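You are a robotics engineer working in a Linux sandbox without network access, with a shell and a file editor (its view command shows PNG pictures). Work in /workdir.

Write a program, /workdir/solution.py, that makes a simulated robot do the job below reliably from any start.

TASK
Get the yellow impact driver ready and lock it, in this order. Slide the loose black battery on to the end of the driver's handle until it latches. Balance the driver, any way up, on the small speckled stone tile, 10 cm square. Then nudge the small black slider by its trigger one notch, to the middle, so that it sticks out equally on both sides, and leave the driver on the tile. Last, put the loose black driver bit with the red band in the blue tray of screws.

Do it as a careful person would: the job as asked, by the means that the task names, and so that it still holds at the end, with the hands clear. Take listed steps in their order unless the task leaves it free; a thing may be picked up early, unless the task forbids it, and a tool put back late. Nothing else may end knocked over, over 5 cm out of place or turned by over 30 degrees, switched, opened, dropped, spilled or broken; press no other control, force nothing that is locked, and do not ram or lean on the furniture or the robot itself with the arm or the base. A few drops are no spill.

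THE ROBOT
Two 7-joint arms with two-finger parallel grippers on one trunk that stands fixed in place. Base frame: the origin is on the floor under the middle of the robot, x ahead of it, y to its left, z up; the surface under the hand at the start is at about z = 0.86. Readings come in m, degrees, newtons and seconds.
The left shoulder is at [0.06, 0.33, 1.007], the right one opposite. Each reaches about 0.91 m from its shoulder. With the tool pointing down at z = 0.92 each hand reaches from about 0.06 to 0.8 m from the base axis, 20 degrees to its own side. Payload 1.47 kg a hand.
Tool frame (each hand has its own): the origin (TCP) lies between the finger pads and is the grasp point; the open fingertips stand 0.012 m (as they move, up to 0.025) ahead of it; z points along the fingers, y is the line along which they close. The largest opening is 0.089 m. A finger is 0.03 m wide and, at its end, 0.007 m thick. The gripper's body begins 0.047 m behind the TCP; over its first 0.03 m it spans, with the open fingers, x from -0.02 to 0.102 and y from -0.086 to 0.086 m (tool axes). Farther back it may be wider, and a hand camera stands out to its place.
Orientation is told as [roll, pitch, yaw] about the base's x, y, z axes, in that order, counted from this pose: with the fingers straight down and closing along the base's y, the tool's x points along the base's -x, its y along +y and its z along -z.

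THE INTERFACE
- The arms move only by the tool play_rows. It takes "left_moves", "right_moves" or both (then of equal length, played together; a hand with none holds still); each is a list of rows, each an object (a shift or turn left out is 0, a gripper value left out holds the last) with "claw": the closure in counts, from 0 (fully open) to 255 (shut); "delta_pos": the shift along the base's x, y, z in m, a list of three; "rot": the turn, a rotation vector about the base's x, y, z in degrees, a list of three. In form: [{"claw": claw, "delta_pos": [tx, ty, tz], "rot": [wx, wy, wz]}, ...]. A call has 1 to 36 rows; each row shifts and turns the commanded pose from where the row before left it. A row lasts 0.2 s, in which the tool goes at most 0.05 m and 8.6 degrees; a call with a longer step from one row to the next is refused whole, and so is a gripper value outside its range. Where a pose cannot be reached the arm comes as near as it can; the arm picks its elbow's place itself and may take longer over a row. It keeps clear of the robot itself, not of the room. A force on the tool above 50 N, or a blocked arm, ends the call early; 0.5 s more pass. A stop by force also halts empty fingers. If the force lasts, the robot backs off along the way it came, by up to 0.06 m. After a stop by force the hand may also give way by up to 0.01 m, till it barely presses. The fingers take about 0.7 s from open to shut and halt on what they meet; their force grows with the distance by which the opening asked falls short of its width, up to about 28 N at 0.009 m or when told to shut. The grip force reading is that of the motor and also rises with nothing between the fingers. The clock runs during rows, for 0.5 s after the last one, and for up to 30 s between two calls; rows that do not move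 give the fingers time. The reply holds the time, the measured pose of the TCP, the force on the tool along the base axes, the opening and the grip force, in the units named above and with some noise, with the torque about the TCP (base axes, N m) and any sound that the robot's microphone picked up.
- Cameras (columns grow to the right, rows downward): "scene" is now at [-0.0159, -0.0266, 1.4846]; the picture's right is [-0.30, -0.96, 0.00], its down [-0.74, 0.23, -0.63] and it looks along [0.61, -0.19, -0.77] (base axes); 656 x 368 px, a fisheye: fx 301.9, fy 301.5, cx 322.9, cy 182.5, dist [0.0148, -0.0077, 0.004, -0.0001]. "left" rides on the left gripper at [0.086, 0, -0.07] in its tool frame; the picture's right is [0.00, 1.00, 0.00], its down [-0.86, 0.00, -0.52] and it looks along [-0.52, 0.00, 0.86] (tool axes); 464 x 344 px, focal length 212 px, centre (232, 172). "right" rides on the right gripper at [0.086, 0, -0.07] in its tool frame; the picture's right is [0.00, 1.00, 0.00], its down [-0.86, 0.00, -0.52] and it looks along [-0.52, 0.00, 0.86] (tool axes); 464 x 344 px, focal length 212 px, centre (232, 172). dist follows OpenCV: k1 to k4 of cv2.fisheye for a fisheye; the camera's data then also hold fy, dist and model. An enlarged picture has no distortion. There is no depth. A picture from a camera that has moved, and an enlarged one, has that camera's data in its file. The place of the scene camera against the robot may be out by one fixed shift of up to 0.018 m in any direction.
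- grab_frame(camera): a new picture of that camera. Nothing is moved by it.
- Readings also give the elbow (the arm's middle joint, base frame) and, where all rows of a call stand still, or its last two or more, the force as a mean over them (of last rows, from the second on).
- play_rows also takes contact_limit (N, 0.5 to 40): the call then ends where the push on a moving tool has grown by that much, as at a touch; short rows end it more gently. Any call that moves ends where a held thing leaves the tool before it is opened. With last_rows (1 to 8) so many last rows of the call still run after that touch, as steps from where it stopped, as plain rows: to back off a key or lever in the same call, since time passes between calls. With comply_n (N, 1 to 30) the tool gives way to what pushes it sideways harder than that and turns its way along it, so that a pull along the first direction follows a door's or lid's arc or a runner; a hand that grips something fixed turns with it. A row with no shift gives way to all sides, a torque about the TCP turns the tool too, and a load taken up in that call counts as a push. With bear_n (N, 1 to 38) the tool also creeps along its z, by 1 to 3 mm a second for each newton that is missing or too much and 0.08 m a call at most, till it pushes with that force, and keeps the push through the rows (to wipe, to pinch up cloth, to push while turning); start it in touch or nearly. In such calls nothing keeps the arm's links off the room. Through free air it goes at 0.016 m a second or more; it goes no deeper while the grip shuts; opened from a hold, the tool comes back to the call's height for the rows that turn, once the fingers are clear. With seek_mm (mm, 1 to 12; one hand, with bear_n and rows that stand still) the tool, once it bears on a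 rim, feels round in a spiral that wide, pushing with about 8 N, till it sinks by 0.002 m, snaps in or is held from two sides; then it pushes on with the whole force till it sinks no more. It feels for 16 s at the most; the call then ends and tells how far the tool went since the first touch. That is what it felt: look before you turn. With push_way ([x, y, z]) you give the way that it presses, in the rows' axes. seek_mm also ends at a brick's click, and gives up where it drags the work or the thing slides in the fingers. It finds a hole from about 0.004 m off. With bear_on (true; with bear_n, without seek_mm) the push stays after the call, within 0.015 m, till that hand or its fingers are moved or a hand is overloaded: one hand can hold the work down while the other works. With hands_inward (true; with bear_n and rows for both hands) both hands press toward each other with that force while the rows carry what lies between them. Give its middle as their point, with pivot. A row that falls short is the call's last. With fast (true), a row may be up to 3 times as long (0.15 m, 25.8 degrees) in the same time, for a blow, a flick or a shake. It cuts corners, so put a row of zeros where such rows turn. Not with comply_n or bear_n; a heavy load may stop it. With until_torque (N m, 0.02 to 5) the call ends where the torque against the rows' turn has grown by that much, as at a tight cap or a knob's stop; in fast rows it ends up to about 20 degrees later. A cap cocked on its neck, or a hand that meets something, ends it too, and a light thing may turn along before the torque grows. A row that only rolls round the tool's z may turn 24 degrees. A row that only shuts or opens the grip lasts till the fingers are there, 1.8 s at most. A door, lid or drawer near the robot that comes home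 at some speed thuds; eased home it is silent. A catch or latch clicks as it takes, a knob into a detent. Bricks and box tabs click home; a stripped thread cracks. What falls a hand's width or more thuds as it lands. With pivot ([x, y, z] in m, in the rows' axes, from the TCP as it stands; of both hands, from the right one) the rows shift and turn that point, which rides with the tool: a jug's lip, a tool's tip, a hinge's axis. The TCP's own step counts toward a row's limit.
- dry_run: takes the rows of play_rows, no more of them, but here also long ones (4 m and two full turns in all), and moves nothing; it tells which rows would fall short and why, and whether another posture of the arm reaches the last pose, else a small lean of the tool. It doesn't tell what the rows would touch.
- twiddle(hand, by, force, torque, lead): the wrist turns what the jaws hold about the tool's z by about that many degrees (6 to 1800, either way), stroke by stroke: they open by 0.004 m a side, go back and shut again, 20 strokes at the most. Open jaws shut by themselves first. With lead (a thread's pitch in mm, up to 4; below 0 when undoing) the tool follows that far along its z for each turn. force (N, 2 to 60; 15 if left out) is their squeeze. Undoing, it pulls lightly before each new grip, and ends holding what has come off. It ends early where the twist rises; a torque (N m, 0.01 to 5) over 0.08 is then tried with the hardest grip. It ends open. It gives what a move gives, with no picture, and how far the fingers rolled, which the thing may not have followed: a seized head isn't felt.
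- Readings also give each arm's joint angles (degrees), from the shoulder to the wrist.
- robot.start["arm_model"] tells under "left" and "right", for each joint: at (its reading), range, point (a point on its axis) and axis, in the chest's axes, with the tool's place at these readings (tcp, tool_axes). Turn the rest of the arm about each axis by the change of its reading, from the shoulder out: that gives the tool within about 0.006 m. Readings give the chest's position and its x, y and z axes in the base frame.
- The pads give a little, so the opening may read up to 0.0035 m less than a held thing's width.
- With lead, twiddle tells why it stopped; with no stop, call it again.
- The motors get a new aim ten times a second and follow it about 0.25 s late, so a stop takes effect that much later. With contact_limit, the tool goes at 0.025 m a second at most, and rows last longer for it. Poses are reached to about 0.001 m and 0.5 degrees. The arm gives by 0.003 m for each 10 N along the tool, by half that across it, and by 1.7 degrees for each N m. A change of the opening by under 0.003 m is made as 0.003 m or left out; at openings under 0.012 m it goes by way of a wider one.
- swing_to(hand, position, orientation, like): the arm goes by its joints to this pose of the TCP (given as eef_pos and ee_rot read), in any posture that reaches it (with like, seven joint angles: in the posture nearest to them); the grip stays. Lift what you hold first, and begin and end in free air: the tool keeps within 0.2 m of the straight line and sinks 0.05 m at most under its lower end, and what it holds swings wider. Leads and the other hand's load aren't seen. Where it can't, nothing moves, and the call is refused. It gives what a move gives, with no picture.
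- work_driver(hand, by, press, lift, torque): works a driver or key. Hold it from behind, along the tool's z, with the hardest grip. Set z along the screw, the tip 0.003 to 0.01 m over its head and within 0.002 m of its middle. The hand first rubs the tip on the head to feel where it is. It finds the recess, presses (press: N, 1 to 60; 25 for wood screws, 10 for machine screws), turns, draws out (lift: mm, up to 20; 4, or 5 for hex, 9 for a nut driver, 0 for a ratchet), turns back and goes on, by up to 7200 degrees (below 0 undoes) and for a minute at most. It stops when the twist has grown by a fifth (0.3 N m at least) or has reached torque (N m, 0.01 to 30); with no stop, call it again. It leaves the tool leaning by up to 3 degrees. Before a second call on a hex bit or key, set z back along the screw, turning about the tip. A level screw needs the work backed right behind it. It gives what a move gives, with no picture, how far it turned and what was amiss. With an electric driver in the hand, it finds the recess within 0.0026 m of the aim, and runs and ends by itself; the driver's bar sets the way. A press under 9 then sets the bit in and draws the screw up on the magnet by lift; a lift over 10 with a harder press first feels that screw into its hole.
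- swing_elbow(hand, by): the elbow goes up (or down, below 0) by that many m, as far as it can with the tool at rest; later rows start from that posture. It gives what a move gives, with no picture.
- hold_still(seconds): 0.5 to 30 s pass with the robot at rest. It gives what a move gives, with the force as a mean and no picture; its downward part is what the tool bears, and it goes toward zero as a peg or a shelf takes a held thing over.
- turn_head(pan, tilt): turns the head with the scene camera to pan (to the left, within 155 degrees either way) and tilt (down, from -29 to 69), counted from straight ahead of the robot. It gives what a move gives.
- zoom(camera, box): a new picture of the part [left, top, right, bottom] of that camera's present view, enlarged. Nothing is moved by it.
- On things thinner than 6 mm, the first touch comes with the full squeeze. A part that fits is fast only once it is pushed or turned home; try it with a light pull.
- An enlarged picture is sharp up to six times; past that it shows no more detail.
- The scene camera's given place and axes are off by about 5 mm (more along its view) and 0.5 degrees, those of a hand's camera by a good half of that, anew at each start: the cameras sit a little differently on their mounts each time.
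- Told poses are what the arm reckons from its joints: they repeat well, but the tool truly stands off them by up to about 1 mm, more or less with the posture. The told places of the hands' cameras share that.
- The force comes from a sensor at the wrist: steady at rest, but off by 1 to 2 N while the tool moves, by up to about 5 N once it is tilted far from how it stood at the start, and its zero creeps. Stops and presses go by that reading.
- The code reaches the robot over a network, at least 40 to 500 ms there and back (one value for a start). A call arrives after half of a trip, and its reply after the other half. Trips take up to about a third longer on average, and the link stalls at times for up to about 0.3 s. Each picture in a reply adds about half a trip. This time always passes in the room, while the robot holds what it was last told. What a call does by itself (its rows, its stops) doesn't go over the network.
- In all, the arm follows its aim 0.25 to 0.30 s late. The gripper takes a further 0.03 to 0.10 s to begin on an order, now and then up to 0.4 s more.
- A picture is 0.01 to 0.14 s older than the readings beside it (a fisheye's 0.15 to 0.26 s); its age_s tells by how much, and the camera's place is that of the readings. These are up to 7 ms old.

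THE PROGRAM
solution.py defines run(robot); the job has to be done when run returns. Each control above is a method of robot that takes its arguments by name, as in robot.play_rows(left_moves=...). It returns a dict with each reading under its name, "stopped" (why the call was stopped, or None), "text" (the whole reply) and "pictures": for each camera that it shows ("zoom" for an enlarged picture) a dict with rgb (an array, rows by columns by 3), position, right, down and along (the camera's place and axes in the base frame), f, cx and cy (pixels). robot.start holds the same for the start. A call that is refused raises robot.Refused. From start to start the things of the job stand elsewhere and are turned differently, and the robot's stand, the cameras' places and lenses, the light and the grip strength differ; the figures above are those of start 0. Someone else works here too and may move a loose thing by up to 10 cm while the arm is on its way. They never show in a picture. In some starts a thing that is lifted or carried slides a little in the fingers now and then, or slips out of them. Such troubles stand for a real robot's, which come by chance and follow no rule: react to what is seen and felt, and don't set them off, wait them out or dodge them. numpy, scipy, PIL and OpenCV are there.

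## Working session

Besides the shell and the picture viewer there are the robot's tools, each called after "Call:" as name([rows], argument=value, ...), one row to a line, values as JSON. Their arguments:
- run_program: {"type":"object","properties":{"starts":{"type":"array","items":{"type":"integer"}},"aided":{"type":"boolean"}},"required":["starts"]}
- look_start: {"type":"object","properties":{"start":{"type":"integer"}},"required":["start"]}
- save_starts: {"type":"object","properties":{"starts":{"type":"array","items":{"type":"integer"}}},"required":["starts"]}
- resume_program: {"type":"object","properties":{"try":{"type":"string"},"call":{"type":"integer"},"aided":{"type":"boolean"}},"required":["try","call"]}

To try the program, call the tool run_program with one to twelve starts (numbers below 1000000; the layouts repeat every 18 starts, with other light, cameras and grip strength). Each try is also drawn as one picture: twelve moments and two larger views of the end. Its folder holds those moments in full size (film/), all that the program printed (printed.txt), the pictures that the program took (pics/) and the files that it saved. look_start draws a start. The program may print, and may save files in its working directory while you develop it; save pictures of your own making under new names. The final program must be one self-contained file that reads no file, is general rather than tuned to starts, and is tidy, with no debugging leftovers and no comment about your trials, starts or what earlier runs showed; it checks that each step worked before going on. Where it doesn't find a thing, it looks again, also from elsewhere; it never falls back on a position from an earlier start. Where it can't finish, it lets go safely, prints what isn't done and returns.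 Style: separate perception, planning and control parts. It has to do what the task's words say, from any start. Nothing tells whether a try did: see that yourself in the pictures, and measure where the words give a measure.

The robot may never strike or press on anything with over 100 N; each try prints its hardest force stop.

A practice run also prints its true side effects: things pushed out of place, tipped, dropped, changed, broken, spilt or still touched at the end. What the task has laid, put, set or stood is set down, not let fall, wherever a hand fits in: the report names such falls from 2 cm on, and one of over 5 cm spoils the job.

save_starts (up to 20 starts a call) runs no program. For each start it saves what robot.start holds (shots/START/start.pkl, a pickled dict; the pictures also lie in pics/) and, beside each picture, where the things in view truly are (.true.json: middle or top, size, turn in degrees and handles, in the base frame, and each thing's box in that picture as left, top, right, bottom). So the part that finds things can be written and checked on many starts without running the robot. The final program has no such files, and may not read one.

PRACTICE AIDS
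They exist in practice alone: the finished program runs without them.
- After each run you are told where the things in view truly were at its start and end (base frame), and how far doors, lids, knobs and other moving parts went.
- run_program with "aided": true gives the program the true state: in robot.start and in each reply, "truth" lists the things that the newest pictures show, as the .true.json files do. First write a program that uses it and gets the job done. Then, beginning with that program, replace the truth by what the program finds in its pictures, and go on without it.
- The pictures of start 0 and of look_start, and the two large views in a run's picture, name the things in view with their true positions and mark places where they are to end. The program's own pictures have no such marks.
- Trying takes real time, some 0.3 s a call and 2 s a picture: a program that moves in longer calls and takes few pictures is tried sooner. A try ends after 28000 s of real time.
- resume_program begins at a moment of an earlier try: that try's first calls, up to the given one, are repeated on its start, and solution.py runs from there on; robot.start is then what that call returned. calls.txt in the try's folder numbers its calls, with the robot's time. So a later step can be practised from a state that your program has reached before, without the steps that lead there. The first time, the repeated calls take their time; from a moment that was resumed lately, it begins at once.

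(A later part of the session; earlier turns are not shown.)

View /workdir/dev/t.png

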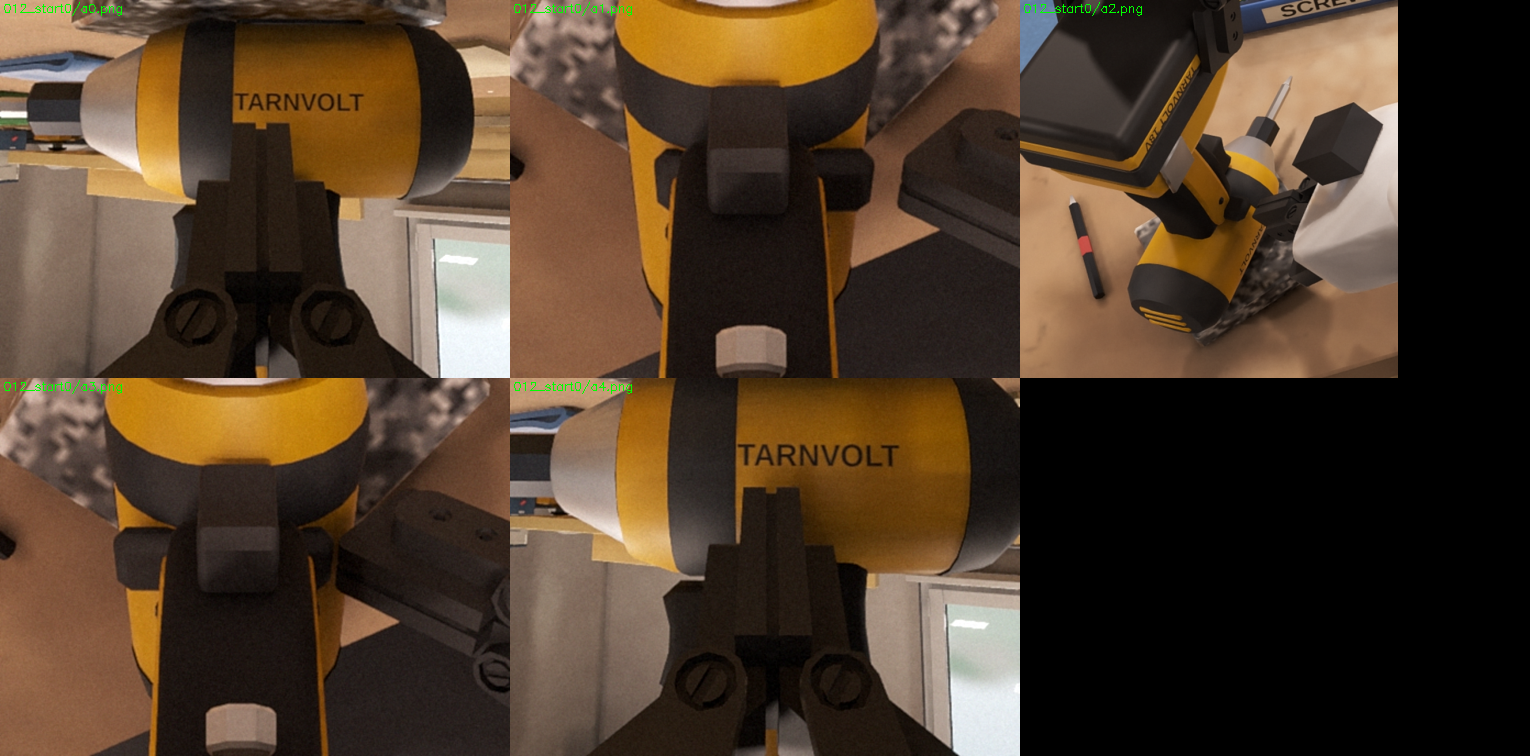

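```bash
cd /workdir; ls; ls dev runs; cat dev/lib0.py; cat dev/kin.py
```

```text
dev
pics
runs
shots
solution.py
start0
dev:
exp_tol.py
kin.py
lib0.py
m1.png
m2.png
m3.png
mont.py
summ.py
t.png
t1.py
tile.py

runs:
002_start0
003_start0
004_start0
005_start0
006_start0
007_start0
008_start0
009_start0
010_start0
011_start0
012_start0
import numpy as np, cv2, pickle
from scipy.spatial.transform import Rotation as Rot
R0=np.diag([-1.,1,-1])
def rpy2R(r): return Rot.from_euler('xyz',r,degrees=True).as_matrix()@R0
def R2rpy(R): return Rot.from_matrix(R@R0).as_euler('xyz',degrees=True)
def unit(v): v=np.asarray(v,float); return v/np.linalg.norm(v)
def frame(z,y):
    z=unit(z); y=np.asarray(y,float); y=unit(y-z*(y@z)); return np.column_stack([np.cross(y,z),y,z])
CAMP=np.array([0.086,0,-0.07]); CAMA=unit([-0.516,0,0.857]); CAMD=unit([-0.857,0,-0.516])
def cam_pose(eye,target,right):
    a=unit(np.asarray(target)-eye); r=np.asarray(right,float); r=unit(r-a*(r@a)); d=np.cross(a,r)
    Rc=np.column_stack([r,d,a]); Rt=np.column_stack([[0,1,0],CAMD,CAMA])
    R=Rc@Rt.T
    return np.asarray(eye)-R@CAMP,R
def project(p,P):
    d=np.atleast_2d(P)-p['position']
    x,y,z=d@p['right'],d@p['down'],d@p['along']
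    if p.get('model')=='fisheye':
        r=np.hypot(x,y); th=np.arctan2(r,z); k=p['dist']
        td=th*(1+k[0]*th**2+k[1]*th**4+k[2]*th**6+k[3]*th**8)
        return np.column_stack([p['cx']+p['f']*td*x/r,p['cy']+p['fy']*td*y/r])
    return np.column_stack([p['cx']+p['f']*x/z,p['cy']+p['f']*y/z])
class Bot:
    def __init__(s,robot):
        s.r=robot; s.last=robot.start; s.n=0
        s.cmd={h:s.meas(h) for h in('left','right')}
    def meas(s,h): return np.array(s.last[h+'_eef_pos'],float),rpy2R(s.last[h+'_ee_rot'])
    def rows(s,h,p,R=None,claw=None,step=0.045,ang=8,hold=0):
        p0,Ra=s.cmd[h]; R=Ra if R is None else R
        w=Rot.from_matrix(R@Ra.T).as_rotvec(degrees=True); d=np.asarray(p)-p0
        n=max(1,int(np.ceil(max(np.linalg.norm(d)/step,np.linalg.norm(w)/ang))))
        rows=[{'delta_pos':(d/n).tolist(),'rot':(w/n).tolist()} for i in range(n)]+[{'delta_pos':[0,0,0]} for i in range(hold)]
        if claw is not None: rows[0]['claw']=claw
        return rows,R
    def move(s,h,p,R=None,claw=None,step=0.045,ang=8,hold=0,**kw):
        rows,R=s.rows(h,p,R,claw,step,ang,hold)
        for i in range(0,len(rows),36):
            s.last=s.r.play_rows(**{h+'_moves':rows[i:i+36]},**kw)
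            if s.last['stopped']: break
        s.cmd[h]=(np.asarray(p,float),R)
        m=s.meas(h); e=np.linalg.norm(m[0]-p); ea=np.degrees(Rot.from_matrix(m[1]@R.T).magnitude())
        print('move',h,np.round(p,4),np.round(R2rpy(R),1),'err %.4f %.1f'%(e,ea),'F',s.last[h+'_contact_force'],'M',s.last[h+'_moment'],'w',s.last[h+'_width'],'t',s.last['time_s'],s.last['stopped'], list(s.last['pictures']))
        if s.last['stopped'] or e>0.005 or ea>2: print(s.last['text']); s.cmd[h]=m
        return s.last
    def swing(s,h,p,R,like=None):
        kw={} if like is None else {'like':like}
        s.last=s.r.swing_to(hand=h,position=list(map(float,p)),orientation=R2rpy(R).tolist(),**kw)
        s.cmd[h]=s.meas(h); print('swing',h,s.last[h+'_eef_pos'],s.last[h+'_joint angles'],s.last['stopped'])
    def zoom(s,cam,P,half,name):
        p=s.r.grab_frame(camera=cam)['pictures'][cam]
        u,v=project(p,P)[0]; H,W=p['rgb'].shape[:2]
        hw=half; hh=half*H/W
        u=np.clip(u,hw,W-hw); v=np.clip(v,hh,H-hh)
        z=s.r.zoom(camera=cam,box=[int(u-hw),int(v-hh),int(u+hw),int(v+hh)])
        zp=z['pictures']['zoom']
        print(name,zp['rgb'].shape,{k:v for k,v in zp.items() if k!='rgb'})
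        pickle.dump((p,zp),open(name+'.pkl','wb'))
        cv2.imwrite(name+'.png',zp['rgb'][...,::-1])
        return zp
def truth(b,cam='scene',keys=('impact',)):
    T=b.r.grab_frame(camera=cam)['truth']
    for t in T:
        if any(k in t['name'] for k in keys) and 'button' not in t['name'] and 'catch' not in t['name']: print('   T',t['name'][-12:],{k:v for k,v in t.items() if k in('centre','yaw','tilt','now','foot_top_z','size')})
def extra(r):
    return [l for l in r['text'].split('\n') if not l.startswith(('chest','head','time_s')+tuple(h+k for h in('left','right') for k in('_eef','_ee_','_contact','_mean','_moment','_width','_grasp','_joint','_elbow',' joints allow')))]
def grip(b,h,claw):
    b.last=b.r.play_rows(**{h+'_moves':[{'claw':claw}]})
    print('grip',h,b.last[h+'_width'],b.last[h+'_grasp_force'],b.last[h+'_contact_force'],extra(b.last))
def step(b,h,d,n=1,**kw):
    r=b.last=b.r.play_rows(**{h+'_moves':[{'delta_pos':[x/n for x in d]}]*n},**kw)
    b.cmd[h]=(b.cmd[h][0]+d,b.cmd[h][1]) if not r['stopped'] else b.meas(h)
    print(h[0],r[h+'_eef_pos'],r[h+'_ee_rot'],'FL',r['left_contact_force'],'ML',r['left_moment'],'FR',r['right_contact_force'],r[h+'_width'],r['stopped'],extra(r))
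    return r
class Arm:
    def __init__(s,start,h):
        m=start['arm_model'][h]
        s.at=np.array(m['at']); s.lim=np.array(m['range']); s.pt=np.array(m['point'])+start['chest position']
        s.ax=np.array(m['axis']); s.ax/=np.linalg.norm(s.ax,axis=1)[:,None]
        s.tcp=np.array(m['tcp'])+start['chest position']; s.R=np.array(m['tool_axes']).T
    def fk(s,q):
        Rs=Rot.from_rotvec(s.ax*np.radians(q-s.at)[:,None]).as_matrix()
        R=np.eye(3); t=np.zeros(3); P=[];A=[]
        for i in range(7):
            P.append(R@s.pt[i]+t); A.append(R@s.ax[i])
            t=t+R@(s.pt[i]-Rs[i]@s.pt[i]); R=R@Rs[i]
        return R@s.tcp+t,R@s.R,np.array(P),np.array(A)
    def ik(s,p,R,q0,it=80):
        q=np.array(q0,float)
        for k in range(it):
            pp,RR,P,A=s.fk(q)
            e=np.r_[p-pp,0.3*Rot.from_matrix(R@RR.T).as_rotvec()]
            if np.linalg.norm(e)<2e-4: return q,True
            J=np.vstack([np.cross(A,pp-P).T,0.3*A.T])
            dq=np.degrees(J.T@np.linalg.solve(J@J.T+1e-4*np.eye(6),e))
            dq*=min(1,20/np.abs(dq).max())
            q=np.clip(q+dq,s.lim[:,0]+2,s.lim[:,1]-2)
        return q,False
```

```bash
cd /workdir; cat dev/exp_tol.py; cat dev/summ.py dev/mont.py dev/tile.py; sed -n '/^def run/,$p' solution.py | head -150
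```

```text
def tr(b):
    T=b.r.grab_frame(camera='scene')['truth']; o={}
    for t in T:
        if t['name']=='yellow impact driver': o['d']=t
        if t['name']=='yellow impact driver battery': o['b']=t
    print('   rel',np.round(np.array(o['b']['centre'])-o['d']['centre'],4),'yaw',o['b']['yaw'],o['d']['yaw'],'tilt',o['b']['tilt'],o['d']['tilt'],'drv',o['d']['centre'])
    return o
def attempt(b,dy,dyaw,x0=-0.045,press=1,pitch=0,roll=0):
    print('=== attempt',dy,dyaw,x0,press,pitch,roll)
    R=rpy2R([roll,-20+pitch,dyaw-0.7])
    b.move('left',[0.4705+x0,-0.1493+dy,1.078],R)
    r=step(b,'left',[0,0,-0.016],n=4,contact_limit=3)
    b.cmd['left']=(np.array([0.4705+x0,-0.1493+dy,b.meas('left')[0][2]-0.001*press]),R)
    step(b,'left',[0,0,-0.001*press])
    tr(b)
    d=-x0-0.010
    r=step(b,'left',[d,0,0],n=4)
    for i in range(9):
        if extra(r) or r['left_contact_force'][0]<-10: break
        r=step(b,'left',[0.002,0,0])
    tr(b)
    if extra(r): return True
    step(b,'left',[-0.005,0,0.008]); b.cmd['left']=b.meas('left')
    return False
import json,sys,glob,pickle
for s in map(int,sys.argv[1:]):
    th={}
    for c in ['scene','right','left']:
        for t in json.load(open(f'shots/{s}/pics/000_{c}.true.json'))['things']:
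            th.setdefault(t['name'],t)
    st=pickle.load(open(f'shots/{s}/start.pkl','rb'))
    print('== start',s, st['left_eef_pos'],st['right_eef_pos'],st['head pan, tilt'])
    for n,t in sorted(th.items()):
        print('  ',n,{k:v for k,v in t.items() if k not in('name','box','corners','own_corners','moves','shut_open')})
import sys,pickle,numpy as np,cv2
ims=[]
for s in map(int,sys.argv[2:]):
    st=pickle.load(open(f'shots/{s}/start.pkl','rb'))
    im=st['pictures']['scene']['rgb'].copy()
    cv2.putText(im,str(s),(5,25),0,1,(255,0,0),2)
    ims.append(im)
rows=[np.hstack(ims[i:i+2]) for i in range(0,len(ims),2)]
cv2.imwrite(sys.argv[1],np.vstack(rows)[...,::-1])
import sys,cv2,numpy as np
out=sys.argv[1]; nc=int(sys.argv[2]); sc=float(sys.argv[3])
ims=[cv2.imread(f) for f in sys.argv[4:]]
W=int(464*sc);H=int(344*sc)
t=[]
for f,i in zip(sys.argv[4:],ims):
    k=min(W/i.shape[1],H/i.shape[0]); i=cv2.resize(i,None,fx=k,fy=k,interpolation=cv2.INTER_CUBIC if k>1 else cv2.INTER_AREA)
    c=np.zeros((H,W,3),np.uint8); c[:i.shape[0],:i.shape[1]]=i[:H,:W]
    cv2.putText(c,'/'.join(f.split('/')[-3:]).replace('runs/','').replace('pics/',''),(3,12),0,0.4,(0,255,0),1); t.append(c)
while len(t)%nc: t.append(np.zeros((H,W,3),np.uint8))
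cv2.imwrite(out,np.vstack([np.hstack(t[i:i+nc]) for i in range(0,len(t),nc)]))
def run(robot):
    b=Bot(robot)
    s=sl(b); print(s)
    c=np.array(s[0][0]); d=np.array([0.5,0.866,0]); th=np.radians(40)
    R=frame(d*np.cos(th)+[0,0,-np.sin(th)],[-0.866,0.5,0]); print(R)
    end=c-0.024*d
    P=end-R@np.array([-0.012,0,0.025])
    b.move('right',P-0.06*d+[0,0,0.12],R,claw=255)
    b.move('right',P-0.03*d,R)
    b.zoom('right',end,100,'a0')
    b.move('right',P-0.008*d,R)
    b.zoom('left',c,60,'a1')
    b.zoom('scene',c,50,'a2')
    f0=np.array(robot.hold_still(seconds=0.5)['right_mean force'])
    for i in range(26):
        r=robot.play_rows(right_moves=[{'delta_pos':(d*0.0007).tolist()}])
        F=np.array(r['right_contact_force'])-f0
        s=sl(b)
        print(i,'x %.4f'%((np.array(r['right_eef_pos'])-P)@d),'F %.1f'%(F@d),F.round(1),r['left_contact_force'],s,extra(r))
        if s and s[0][1]<-0.003: break
        if abs(F@d)>25: break
    b.zoom('left',c,60,'a3')
    b.zoom('right',end,100,'a4')
```

View /workdir/start0/pics/000_scene.png

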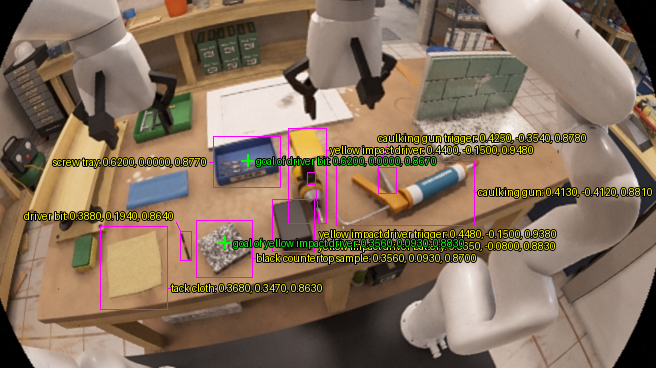

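```bash
cd /workdir; python dev/mont.py dev/m1.png 0 1 2 3 4 5; python dev/mont.py dev/m2.png 6 7 8 9 10 11; python dev/mont.py dev/m3.png 12 13 14 15 16 17; python dev/summ.py 0 10; tail -60 runs/012_start0/printed.txt | cut -c1-260
```

```text
== start 0 [0.367, 0.1367, 1.2367] [0.3468, -0.1801, 1.2168] [-17.2, 50.6]
   black countertop sample {'centre': [0.356, 0.093, 0.87], 'size': [0.1, 0.1, 0.02], 'yaw': 111.0, 'tilt': 0, 'foot_top_z': [0.86, 0.88]}
   cabinet screw {'centre': [0.591, 0.049, 0.868], 'size': [0.063, 0.01, 0.009], 'yaw': -88.0, 'tilt': 0, 'foot_top_z': [0.864, 0.873]}
   caulking gun {'centre': [0.413, -0.412, 0.881], 'size': [0.054, 0.165, 0.465], 'yaw': 10.0, 'tilt': 90, 'foot_top_z': [0.844, 0.918], 'handles': [[0.419, -0.301, 0.878]]}
   caulking gun trigger {'centre': [0.425, -0.354, 0.878], 'handles': [[0.448, -0.355, 0.876]], 'axis': [0.12, 0.02, 0.99], 'pivot': [0.365, -0.351, 0.886], 'now': -0.0}
   driver bit {'centre': [0.388, 0.194, 0.864], 'size': [0.081, 0.006, 0.007], 'yaw': 13.0, 'tilt': 0, 'foot_top_z': [0.86, 0.867]}
   screw tray {'centre': [0.62, 0.0, 0.877], 'size': [0.18, 0.13, 0.035], 'yaw': -90.0, 'tilt': 0, 'foot_top_z': [0.86, 0.895]}
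   tack cloth {'centre': [0.368, 0.347, 0.863], 'top_z': 0.865, 'lies_open': 1.0}
   yellow impact driver {'centre': [0.44, -0.15, 0.948], 'size': [0.19, 0.061, 0.176], 'yaw': 180.0, 'tilt': 0, 'foot_top_z': [0.86, 1.036], 'handles': [[0.48, -0.15, 0.977]]}
   yellow impact driver battery {'centre': [0.365, -0.08, 0.883], 'size': [0.114, 0.074, 0.046], 'yaw': -180.0, 'tilt': 0, 'foot_top_z': [0.86, 0.906]}
   yellow impact driver direction slider {'centre': [0.469, -0.146, 0.918], 'handles': [[0.469, -0.122, 0.917]], 'axis': [0.0, 1.0, 0.0], 'now': 0.004}
   yellow impact driver trigger {'centre': [0.448, -0.15, 0.938], 'handles': [[0.44, -0.15, 0.938]], 'axis': [1.0, 0.0, 0.0], 'now': -0.0}
== start 10 [0.365, 0.1434, 1.241] [0.3405, -0.1934, 1.2493] [8.7, 35.4]
   black countertop sample {'centre': [0.481, 0.221, 0.87], 'size': [0.1, 0.1, 0.02], 'yaw': 171.0, 'tilt': 0, 'foot_top_z': [0.86, 0.88]}
   cabinet screw {'centre': [0.591, 0.148, 0.868], 'size': [0.063, 0.01, 0.009], 'yaw': -88.0, 'tilt': 0, 'foot_top_z': [0.864, 0.873]}
   caulking gun {'centre': [0.413, -0.313, 0.881], 'size': [0.054, 0.165, 0.465], 'yaw': 10.0, 'tilt': 90, 'foot_top_z': [0.844, 0.918], 'handles': [[0.418, -0.201, 0.878]]}
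   caulking gun trigger {'centre': [0.425, -0.254, 0.878], 'handles': [[0.448, -0.255, 0.876]], 'axis': [0.12, 0.02, 0.99], 'pivot': [0.365, -0.251, 0.886], 'now': -0.0}
   driver bit {'centre': [0.306, 0.264, 0.864], 'size': [0.081, 0.006, 0.007], 'yaw': -119.0, 'tilt': 0, 'foot_top_z': [0.86, 0.867]}
   screw tray {'centre': [0.62, 0.1, 0.877], 'size': [0.18, 0.13, 0.035], 'yaw': -90.0, 'tilt': 0, 'foot_top_z': [0.86, 0.895]}
   yellow impact driver {'centre': [0.608, -0.184, 0.948], 'size': [0.19, 0.061, 0.176], 'yaw': -81.0, 'tilt': 0, 'foot_top_z': [0.86, 1.036], 'handles': [[0.602, -0.144, 0.977]]}
   yellow impact driver battery {'centre': [0.365, 0.02, 0.883], 'size': [0.114, 0.074, 0.046], 'yaw': 180.0, 'tilt': 0, 'foot_top_z': [0.86, 0.906]}
   yellow impact driver direction slider {'centre': [0.6, -0.156, 0.918], 'handles': [[0.576, -0.159, 0.917]], 'axis': [-0.99, -0.15, 0.0], 'now': 0.004}
   yellow impact driver trigger {'centre': [0.607, -0.176, 0.938], 'handles': [[0.608, -0.184, 0.938]], 'axis': [-0.15, 0.99, 0.0], 'now': -0.0}
[([0.351, 0.091, 0.938], 0.004)]
[[-0.32140503 -0.86601905  0.38302717]
 [-0.5566735   0.500011    0.66340305]
 [-0.76603748  0.         -0.64279591]]
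move right [ 0.2956 -0.005   1.0649] [  0. -50.  60.] err 0.0013 0.2 F [-0.3, -0.5, 0.2] M [0.03, -0.02, 0.02] w 0.0 t 77.2 None []
move right [0.3106 0.021  0.9449] [  0. -50.  60.] err 0.0005 0.1 F [-0.2, -0.6, 0.5] M [0.01, 0.0, 0.02] w 0.0 t 78.6 None []
a0 (344, 464, 3) {'position': array([ 0.2561, -0.0742,  0.9241]), 'right': array([-8.654e-01,  5.012e-01,  8.000e-04]), 'down': array([0.0788, 0.1346, 0.9878]), 'along': array([ 0.4949,  0.8547, -0.156 ]), 'f': 492.2, 'cx': 232.0, 'cy': 53.7, 'age_s': 0.038}
move right [0.3216 0.04   0.9449] [  0. -50.  60.] err 0.0006 0.1 F [-0.2, -0.5, 0.4] M [0.02, -0.01, 0.03] w 0.0 t 79.8 None []
a1 (344, 464, 3) {'position': array([0.4687, 0.0287, 1.1228]), 'right': array([-0.5011, -0.8654,  0.0028]), 'down': array([-0.5423,  0.3165,  0.7783]), 'along': array([-0.6744,  0.3885, -0.6279]), 'f': 820.1, 'cx': 216.5, 'cy': 398.1, 'age_s': 0.045}
a2 (656, 656, 3) {'position': array([-0.0159, -0.0266,  1.4846]), 'right': array([-0.2954, -0.9554,  0.    ]), 'down': array([-0.7386,  0.2283, -0.6343]), 'along': array([ 0.606 , -0.1874, -0.7731]), 'f': 1691.6, 'cx': 955.9, 'cy': 42.1, 'age_s': 0.213}
0 x -0.0075 F -0.1 [ 0.1 -0.2  0. ] [1.0, -1.0, 0.1] [([0.351, 0.091, 0.938], 0.004)] []
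1 x -0.0066 F 0.1 [ 0.1  0.  -0.1] [-0.6, -0.1, 0.0] [([0.351, 0.091, 0.938], 0.004)] []
2 x -0.0066 F -0.0 [ 0.1 -0.1 -0.1] [0.2, -0.5, 0.8] [([0.351, 0.091, 0.938], 0.004)] []
3 x -0.0057 F -0.1 [ 0.  -0.1 -0.1] [-0.3, -0.8, 1.6] [([0.351, 0.091, 0.938], 0.004)] []
4 x -0.0042 F 0.0 [ 0.   0.  -0.1] [-0.1, -0.4, 1.2] [([0.351, 0.091, 0.938], 0.004)] []
5 x -0.0043 F -0.0 [-0.1  0.   0. ] [-1.4, 0.5, 1.6] [([0.351, 0.091, 0.938], 0.004)] []
6 x -0.0034 F -0.1 [ 0.1 -0.2 -0.1] [0.7, -1.1, 0.4] [([0.351, 0.091, 0.938], 0.004)] []
7 x -0.0028 F -0.8 [-0.1 -0.9 -0.1] [1.6, -0.9, 0.2] [([0.351, 0.091, 0.938], 0.0037)] []
8 x -0.0028 F -0.4 [-0.3 -0.3  0. ] [-0.6, 0.6, 1.4] [([0.351, 0.092, 0.938], 0.0037)] []
9 x -0.0022 F -1.3 [-0.2 -1.4  0. ] [0.8, -0.4, 0.5] [([0.351, 0.092, 0.938], 0.0032)] []
10 x -0.0013 F -1.2 [ 0.1 -1.5  0. ] [0.8, -0.3, 0.1] [([0.352, 0.093, 0.938], 0.0024)] []
11 x -0.0001 F -1.2 [-1.1 -0.8 -0.1] [-1.1, 1.0, 0.7] [([0.352, 0.094, 0.938], 0.0013)] []
12 x 0.0006 F -1.5 [-0.6 -1.4  0.2] [-0.5, 0.9, 1.4] [([0.353, 0.094, 0.938], 0.0008)] []
13 x 0.0008 F -1.0 [ 0.1 -1.2 -0.2] [1.8, -0.4, 0.2] [([0.353, 0.094, 0.938], 0.0007)] []
14 x 0.0013 F -1.5 [-0.6 -1.4  0. ] [-0.7, 1.1, 1.0] [([0.353, 0.095, 0.938], -0.0)] []
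15 x 0.0020 F -1.5 [-0.4 -1.5  0. ] [-0.5, 1.3, 1.3] [([0.353, 0.095, 0.938], -0.0007)] []
16 x 0.0031 F -1.0 [-1.  -0.6 -0.1] [-0.5, 1.3, 1.3] [([0.354, 0.096, 0.938], -0.0018)] []
17 x 0.0038 F -1.4 [-0.8 -1.2  0. ] [-0.7, 1.6, 0.7] [([0.354, 0.097, 0.938], -0.0024)] []
18 x 0.0046 F -1.5 [-0.4 -1.5 -0.1] [0.0, 0.8, 0.5] [([0.355, 0.098, 0.938], -0.0032)] []
a3 (344, 464, 3) {'position': array([0.4687, 0.0289, 1.1229]), 'right': array([-0.502 , -0.8649,  0.0026]), 'down': array([-0.5428,  0.3173,  0.7777]), 'along': array([-0.6733,  0.389 , -0.6287]), 'f': 820.1, 'cx': 216.5, 'cy': 398.1, 'age_s': 0.053}
a4 (344, 464, 3) {'position': array([ 0.2726, -0.044 ,  0.9239]), 'right': array([-8.648e-01,  5.023e-01,  4.000e-04]), 'down': array([0.0786, 0.1344, 0.9878]), 'along': array([ 0.496 ,  0.8543, -0.1557]), 'f': 489.8, 'cx': 232.0, 'cy': 41.6, 'age_s': 0.036}
```

View /workdir/dev/m2.png

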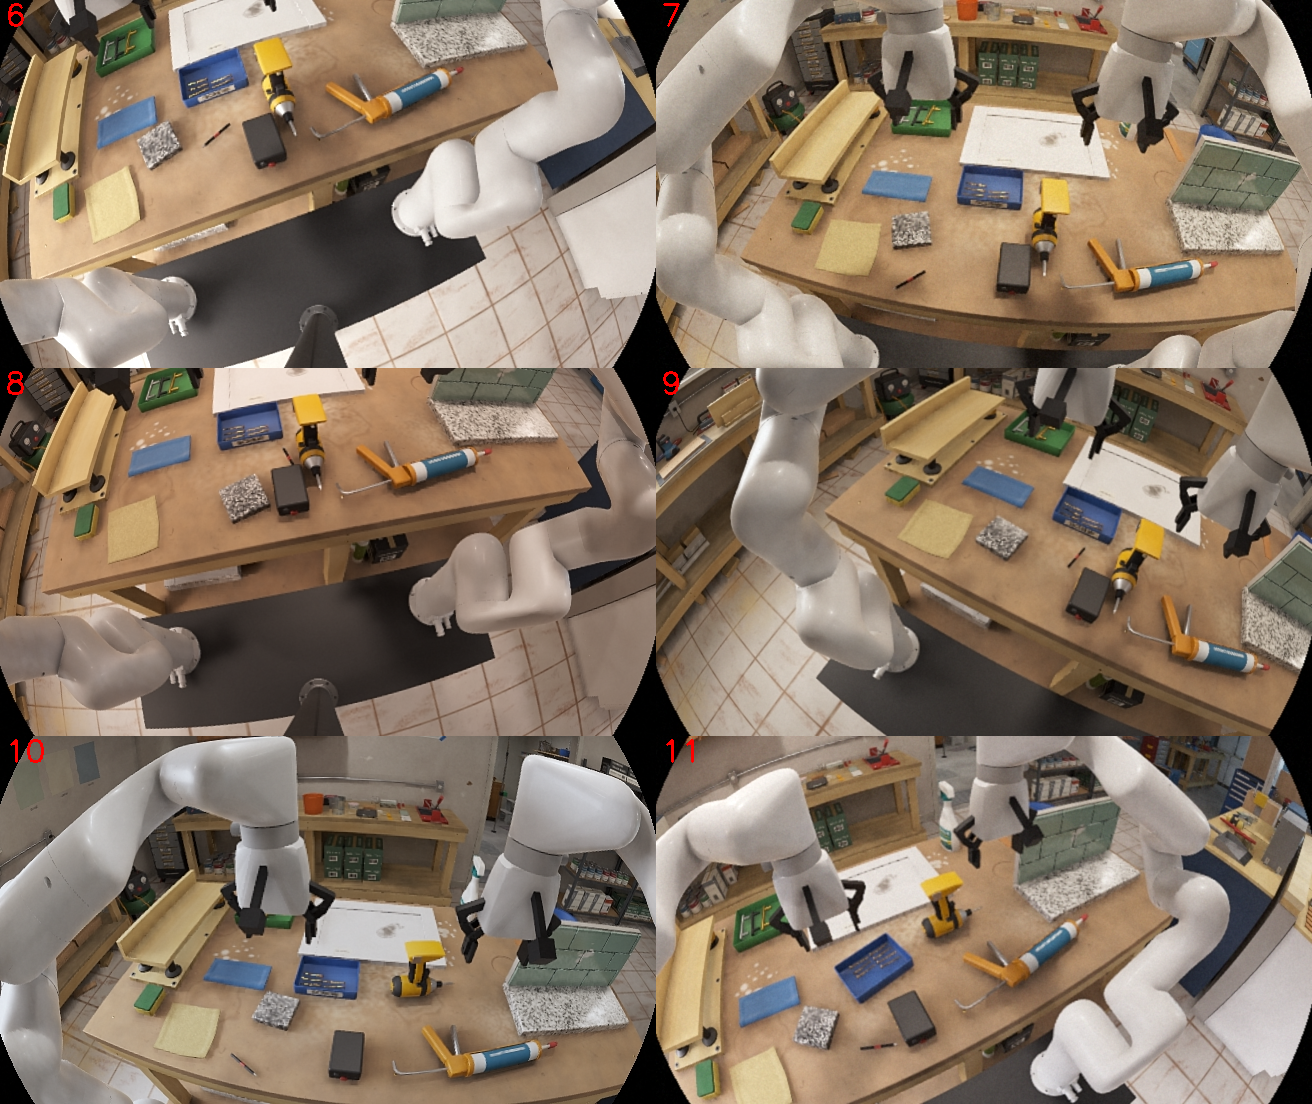

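```bash
cd /workdir; for d in runs/*; do echo $d: $(ls $d | tr '\n' ' '); done | cut -c1-400; grep -E "^==|yellow impact driver \{|battery \{|driver bit|sample|screw tray" <(python dev/summ.py $(seq 0 17)) | sed -E "s/'size.*'yaw'/'yaw'/; s/, 'tilt.*//" | awk '{printf "%s ", $0} /battery/{print ""}' | sed -E "s/yellow impact //g; s/\{'centre'://g; s/black countertop sample/tile/; s/ +/ /g; s/\[0\.[0-9]+, 0\.[0-9]+, 1\.[0-9]+\] \[0\.[0-9]+, -0\.[0-9]+, 1\.[0-9]+\]//"
```

```text
runs/002_start0: calls.txt film film.png pics printed.txt solution.py z_front.pkl z_front.png z_left.pkl z_left.png z_right.pkl z_right.png z_scene.pkl z_scene.png z_side.pkl z_side.png z_side_batt.pkl z_side_batt.png z_side_foot.pkl z_side_foot.png
runs/003_start0: a0.pkl a0.png a1.pkl a1.png a2.pkl a2.png a3.pkl a3.png a4.pkl a4.png calls.txt film film.png pics printed.txt solution.py
runs/004_start0: a0.pkl a0.png a1.pkl a1.png a2.pkl a2.png calls.txt film film.png pics printed.txt solution.py
runs/005_start0: a1.pkl a1.png a2.pkl a2.png calls.txt film film.png pics printed.txt solution.py
runs/006_start0: a1.pkl a1.png calls.txt film film.png pics printed.txt solution.py
runs/007_start0: a0.pkl a0.png a1.pkl a1.png a2.pkl a2.png a3.pkl a3.png calls.txt film film.png pics printed.txt solution.py
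runs/008_start0: a0.pkl a0.png a1.pkl a1.png a2.pkl a2.png a3.pkl a3.png calls.txt film film.png pics printed.txt solution.py
runs/009_start0: calls.txt film film.png pics printed.txt solution.py
runs/010_start0: a0.pkl a0.png a1.pkl a1.png a2.pkl a2.png a3.pkl a3.png a4.pkl a4.png calls.txt film film.png pics printed.txt solution.py
runs/011_start0: a0.pkl a0.png a1.pkl a1.png a2.pkl a2.png a3.pkl a3.png a4.pkl a4.png calls.txt film film.png pics printed.txt solution.py
runs/012_start0: a0.pkl a0.png a1.pkl a1.png a2.pkl a2.png a3.pkl a3.png a4.pkl a4.png calls.txt film film.png pics printed.txt solution.py
== start 0  [-17.2, 50.6] tile [0.356, 0.093, 0.87], 'yaw': 111.0 driver bit [0.388, 0.194, 0.864], 'yaw': 13.0 screw tray [0.62, 0.0, 0.877], 'yaw': -90.0 driver [0.44, -0.15, 0.948], 'yaw': 180.0 driver battery [0.365, -0.08, 0.883], 'yaw': -180.0 
== start 1  [16.2, 68.8] tile [0.377, 0.169, 0.87], 'yaw': -3.0 driver bit [0.242, 0.109, 0.864], 'yaw': -124.0 screw tray [0.564, 0.068, 0.877], 'yaw': -84.0 driver [0.39, -0.1, 0.948], 'yaw': 180.0 driver battery [0.315, -0.03, 0.883], 'yaw': 180.0 
== start 2  [7.6, 64.6] tile [0.279, 0.141, 0.87], 'yaw': -96.0 driver bit [0.28, 0.303, 0.864], 'yaw': -27.0 screw tray [0.529, 0.117, 0.877], 'yaw': 67.0 driver [0.39, -0.05, 0.948], 'yaw': 180.0 driver battery [0.315, 0.02, 0.883], 'yaw': 180.0 
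== start 3  [-31.9, 67.6] tile [0.31, 0.079, 0.87], 'yaw': 4.0 driver bit [0.514, 0.146, 0.864], 'yaw': 19.0 screw tray [0.57, 0.0, 0.877], 'yaw': -90.0 driver [0.39, -0.15, 0.948], 'yaw': 180.0 driver battery [0.315, -0.08, 0.883], 'yaw': 180.0 
== start 4  [12.8, 39.8] tile [0.348, 0.163, 0.87], 'yaw': -106.0 driver bit [0.316, 0.066, 0.864], 'yaw': -165.0 screw tray [0.53, 0.043, 0.877], 'yaw': 95.0 driver [0.39, -0.1, 0.948], 'yaw': 180.0 driver battery [0.315, -0.03, 0.883], 'yaw': -180.0 
== start 5  [-1.5, 47.4] tile [0.398, 0.199, 0.87], 'yaw': 49.0 driver bit [0.26, 0.085, 0.864], 'yaw': 129.0 screw tray [0.57, 0.05, 0.877], 'yaw': -90.0 driver [0.39, -0.1, 0.948], 'yaw': 180.0 driver battery [0.315, -0.03, 0.883], 'yaw': 180.0 
== start 6  [-21.4, 68.8] tile [0.422, 0.228, 0.87], 'yaw': 104.0 driver bit [0.39, 0.074, 0.864], 'yaw': 115.0 screw tray [0.57, 0.05, 0.877], 'yaw': -90.0 driver [0.39, -0.1, 0.948], 'yaw': 180.0 driver battery [0.315, -0.03, 0.883], 'yaw': 180.0 
== start 7  [7.3, 45.8] tile [0.395, 0.24, 0.87], 'yaw': -72.0 driver bit [0.259, 0.206, 0.864], 'yaw': 134.0 screw tray [0.57, 0.05, 0.877], 'yaw': -90.0 driver [0.39, -0.1, 0.948], 'yaw': 180.0 driver battery [0.315, -0.03, 0.883], 'yaw': -180.0 
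== start 8  [-12.1, 67.5] tile [0.376, 0.082, 0.87], 'yaw': 16.0 driver bit [0.477, -0.044, 0.864], 'yaw': 14.0 screw tray [0.62, 0.05, 0.877], 'yaw': -90.0 driver [0.44, -0.1, 0.948], 'yaw': 180.0 driver battery [0.365, -0.03, 0.883], 'yaw': 180.0 
== start 9  [30.2, 53.8] tile [0.421, 0.226, 0.87], 'yaw': 82.0 driver bit [0.468, 0.032, 0.864], 'yaw': -14.0 screw tray [0.62, 0.05, 0.877], 'yaw': -90.0 driver [0.44, -0.1, 0.948], 'yaw': 180.0 driver battery [0.365, -0.03, 0.883], 'yaw': 180.0 
== start 10  [8.7, 35.4] tile [0.481, 0.221, 0.87], 'yaw': 171.0 driver bit [0.306, 0.264, 0.864], 'yaw': -119.0 screw tray [0.62, 0.1, 0.877], 'yaw': -90.0 driver [0.608, -0.184, 0.948], 'yaw': -81.0 driver battery [0.365, 0.02, 0.883], 'yaw': 180.0 
== start 11 [0.3917, -0.0015, 1.1467] [0.3793, -0.3359, 1.1953] [-31.3, 45.1] tile [0.406, 0.149, 0.87], 'yaw': -34.0 driver bit [0.295, 0.021, 0.864], 'yaw': -108.0 screw tray [0.505, -0.048, 0.877], 'yaw': 105.0 driver [0.543, -0.315, 0.948], 'yaw': -91.0 driver battery [0.315, -0.08, 0.883], 'yaw': 180.0 
== start 12  [-26.3, 34.4] tile [0.377, 0.139, 0.87], 'yaw': -156.0 driver bit [0.329, 0.011, 0.864], 'yaw': -106.0 screw tray [0.62, 0.0, 0.877], 'yaw': -90.0 driver [0.44, -0.15, 0.948], 'yaw': 180.0 driver battery [0.365, -0.08, 0.883], 'yaw': 180.0 
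== start 13  [16.0, 68.8] tile [0.291, 0.086, 0.87], 'yaw': 90.0 driver bit [0.407, 0.202, 0.864], 'yaw': 126.0 screw tray [0.57, 0.05, 0.877], 'yaw': -90.0 driver [0.39, -0.1, 0.948], 'yaw': 180.0 driver battery [0.315, -0.03, 0.883], 'yaw': 180.0 
== start 14  [-6.1, 58.3] tile [0.423, 0.175, 0.87], 'yaw': 69.0 driver bit [0.279, 0.241, 0.864], 'yaw': -148.0 screw tray [0.57, 0.05, 0.877], 'yaw': -90.0 driver [0.573, -0.157, 0.948], 'yaw': -98.0 driver battery [0.315, -0.03, 0.883], 'yaw': 180.0 
== start 15  [-20.2, 62.1] tile [0.326, 0.152, 0.87], 'yaw': 143.0 driver bit [0.35, 0.0, 0.864], 'yaw': 20.0 screw tray [0.62, 0.0, 0.877], 'yaw': -90.0 driver [0.44, -0.15, 0.948], 'yaw': 180.0 driver battery [0.365, -0.08, 0.883], 'yaw': -180.0 
== start 16  [-20.7, 68.3] tile [0.396, 0.127, 0.87], 'yaw': -95.0 driver bit [0.314, 0.08, 0.864], 'yaw': 96.0 screw tray [0.581, -0.019, 0.877], 'yaw': -91.0 driver [0.39, -0.15, 0.948], 'yaw': 180.0 driver battery [0.315, -0.08, 0.883], 'yaw': 180.0 
== start 17  [12.1, 56.5] tile [0.36, 0.094, 0.87], 'yaw': -12.0 driver bit [0.315, 0.269, 0.864], 'yaw': -133.0 screw tray [0.57, 0.05, 0.877], 'yaw': -90.0 driver [0.39, -0.1, 0.948], 'yaw': 180.0 driver battery [0.315, -0.03, 0.883], 'yaw': 180.0 
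```

```bash
cd /workdir; python dev/tile.py dev/t.png 3 1.2 runs/002_start0/z_front.png runs/002_start0/z_left.png runs/002_start0/z_right.png runs/002_start0/z_scene.png runs/002_start0/z_side.png runs/002_start0/z_side_batt.png runs/002_start0/z_side_foot.png runs/003_start0/a0.png runs/003_start0/a1.png; python dev/tile.py dev/t2.png 3 1.2 runs/003_start0/a[234].png runs/004_start0/a[012].png runs/007_start0/a[012].png
```

```text
(no output)
```

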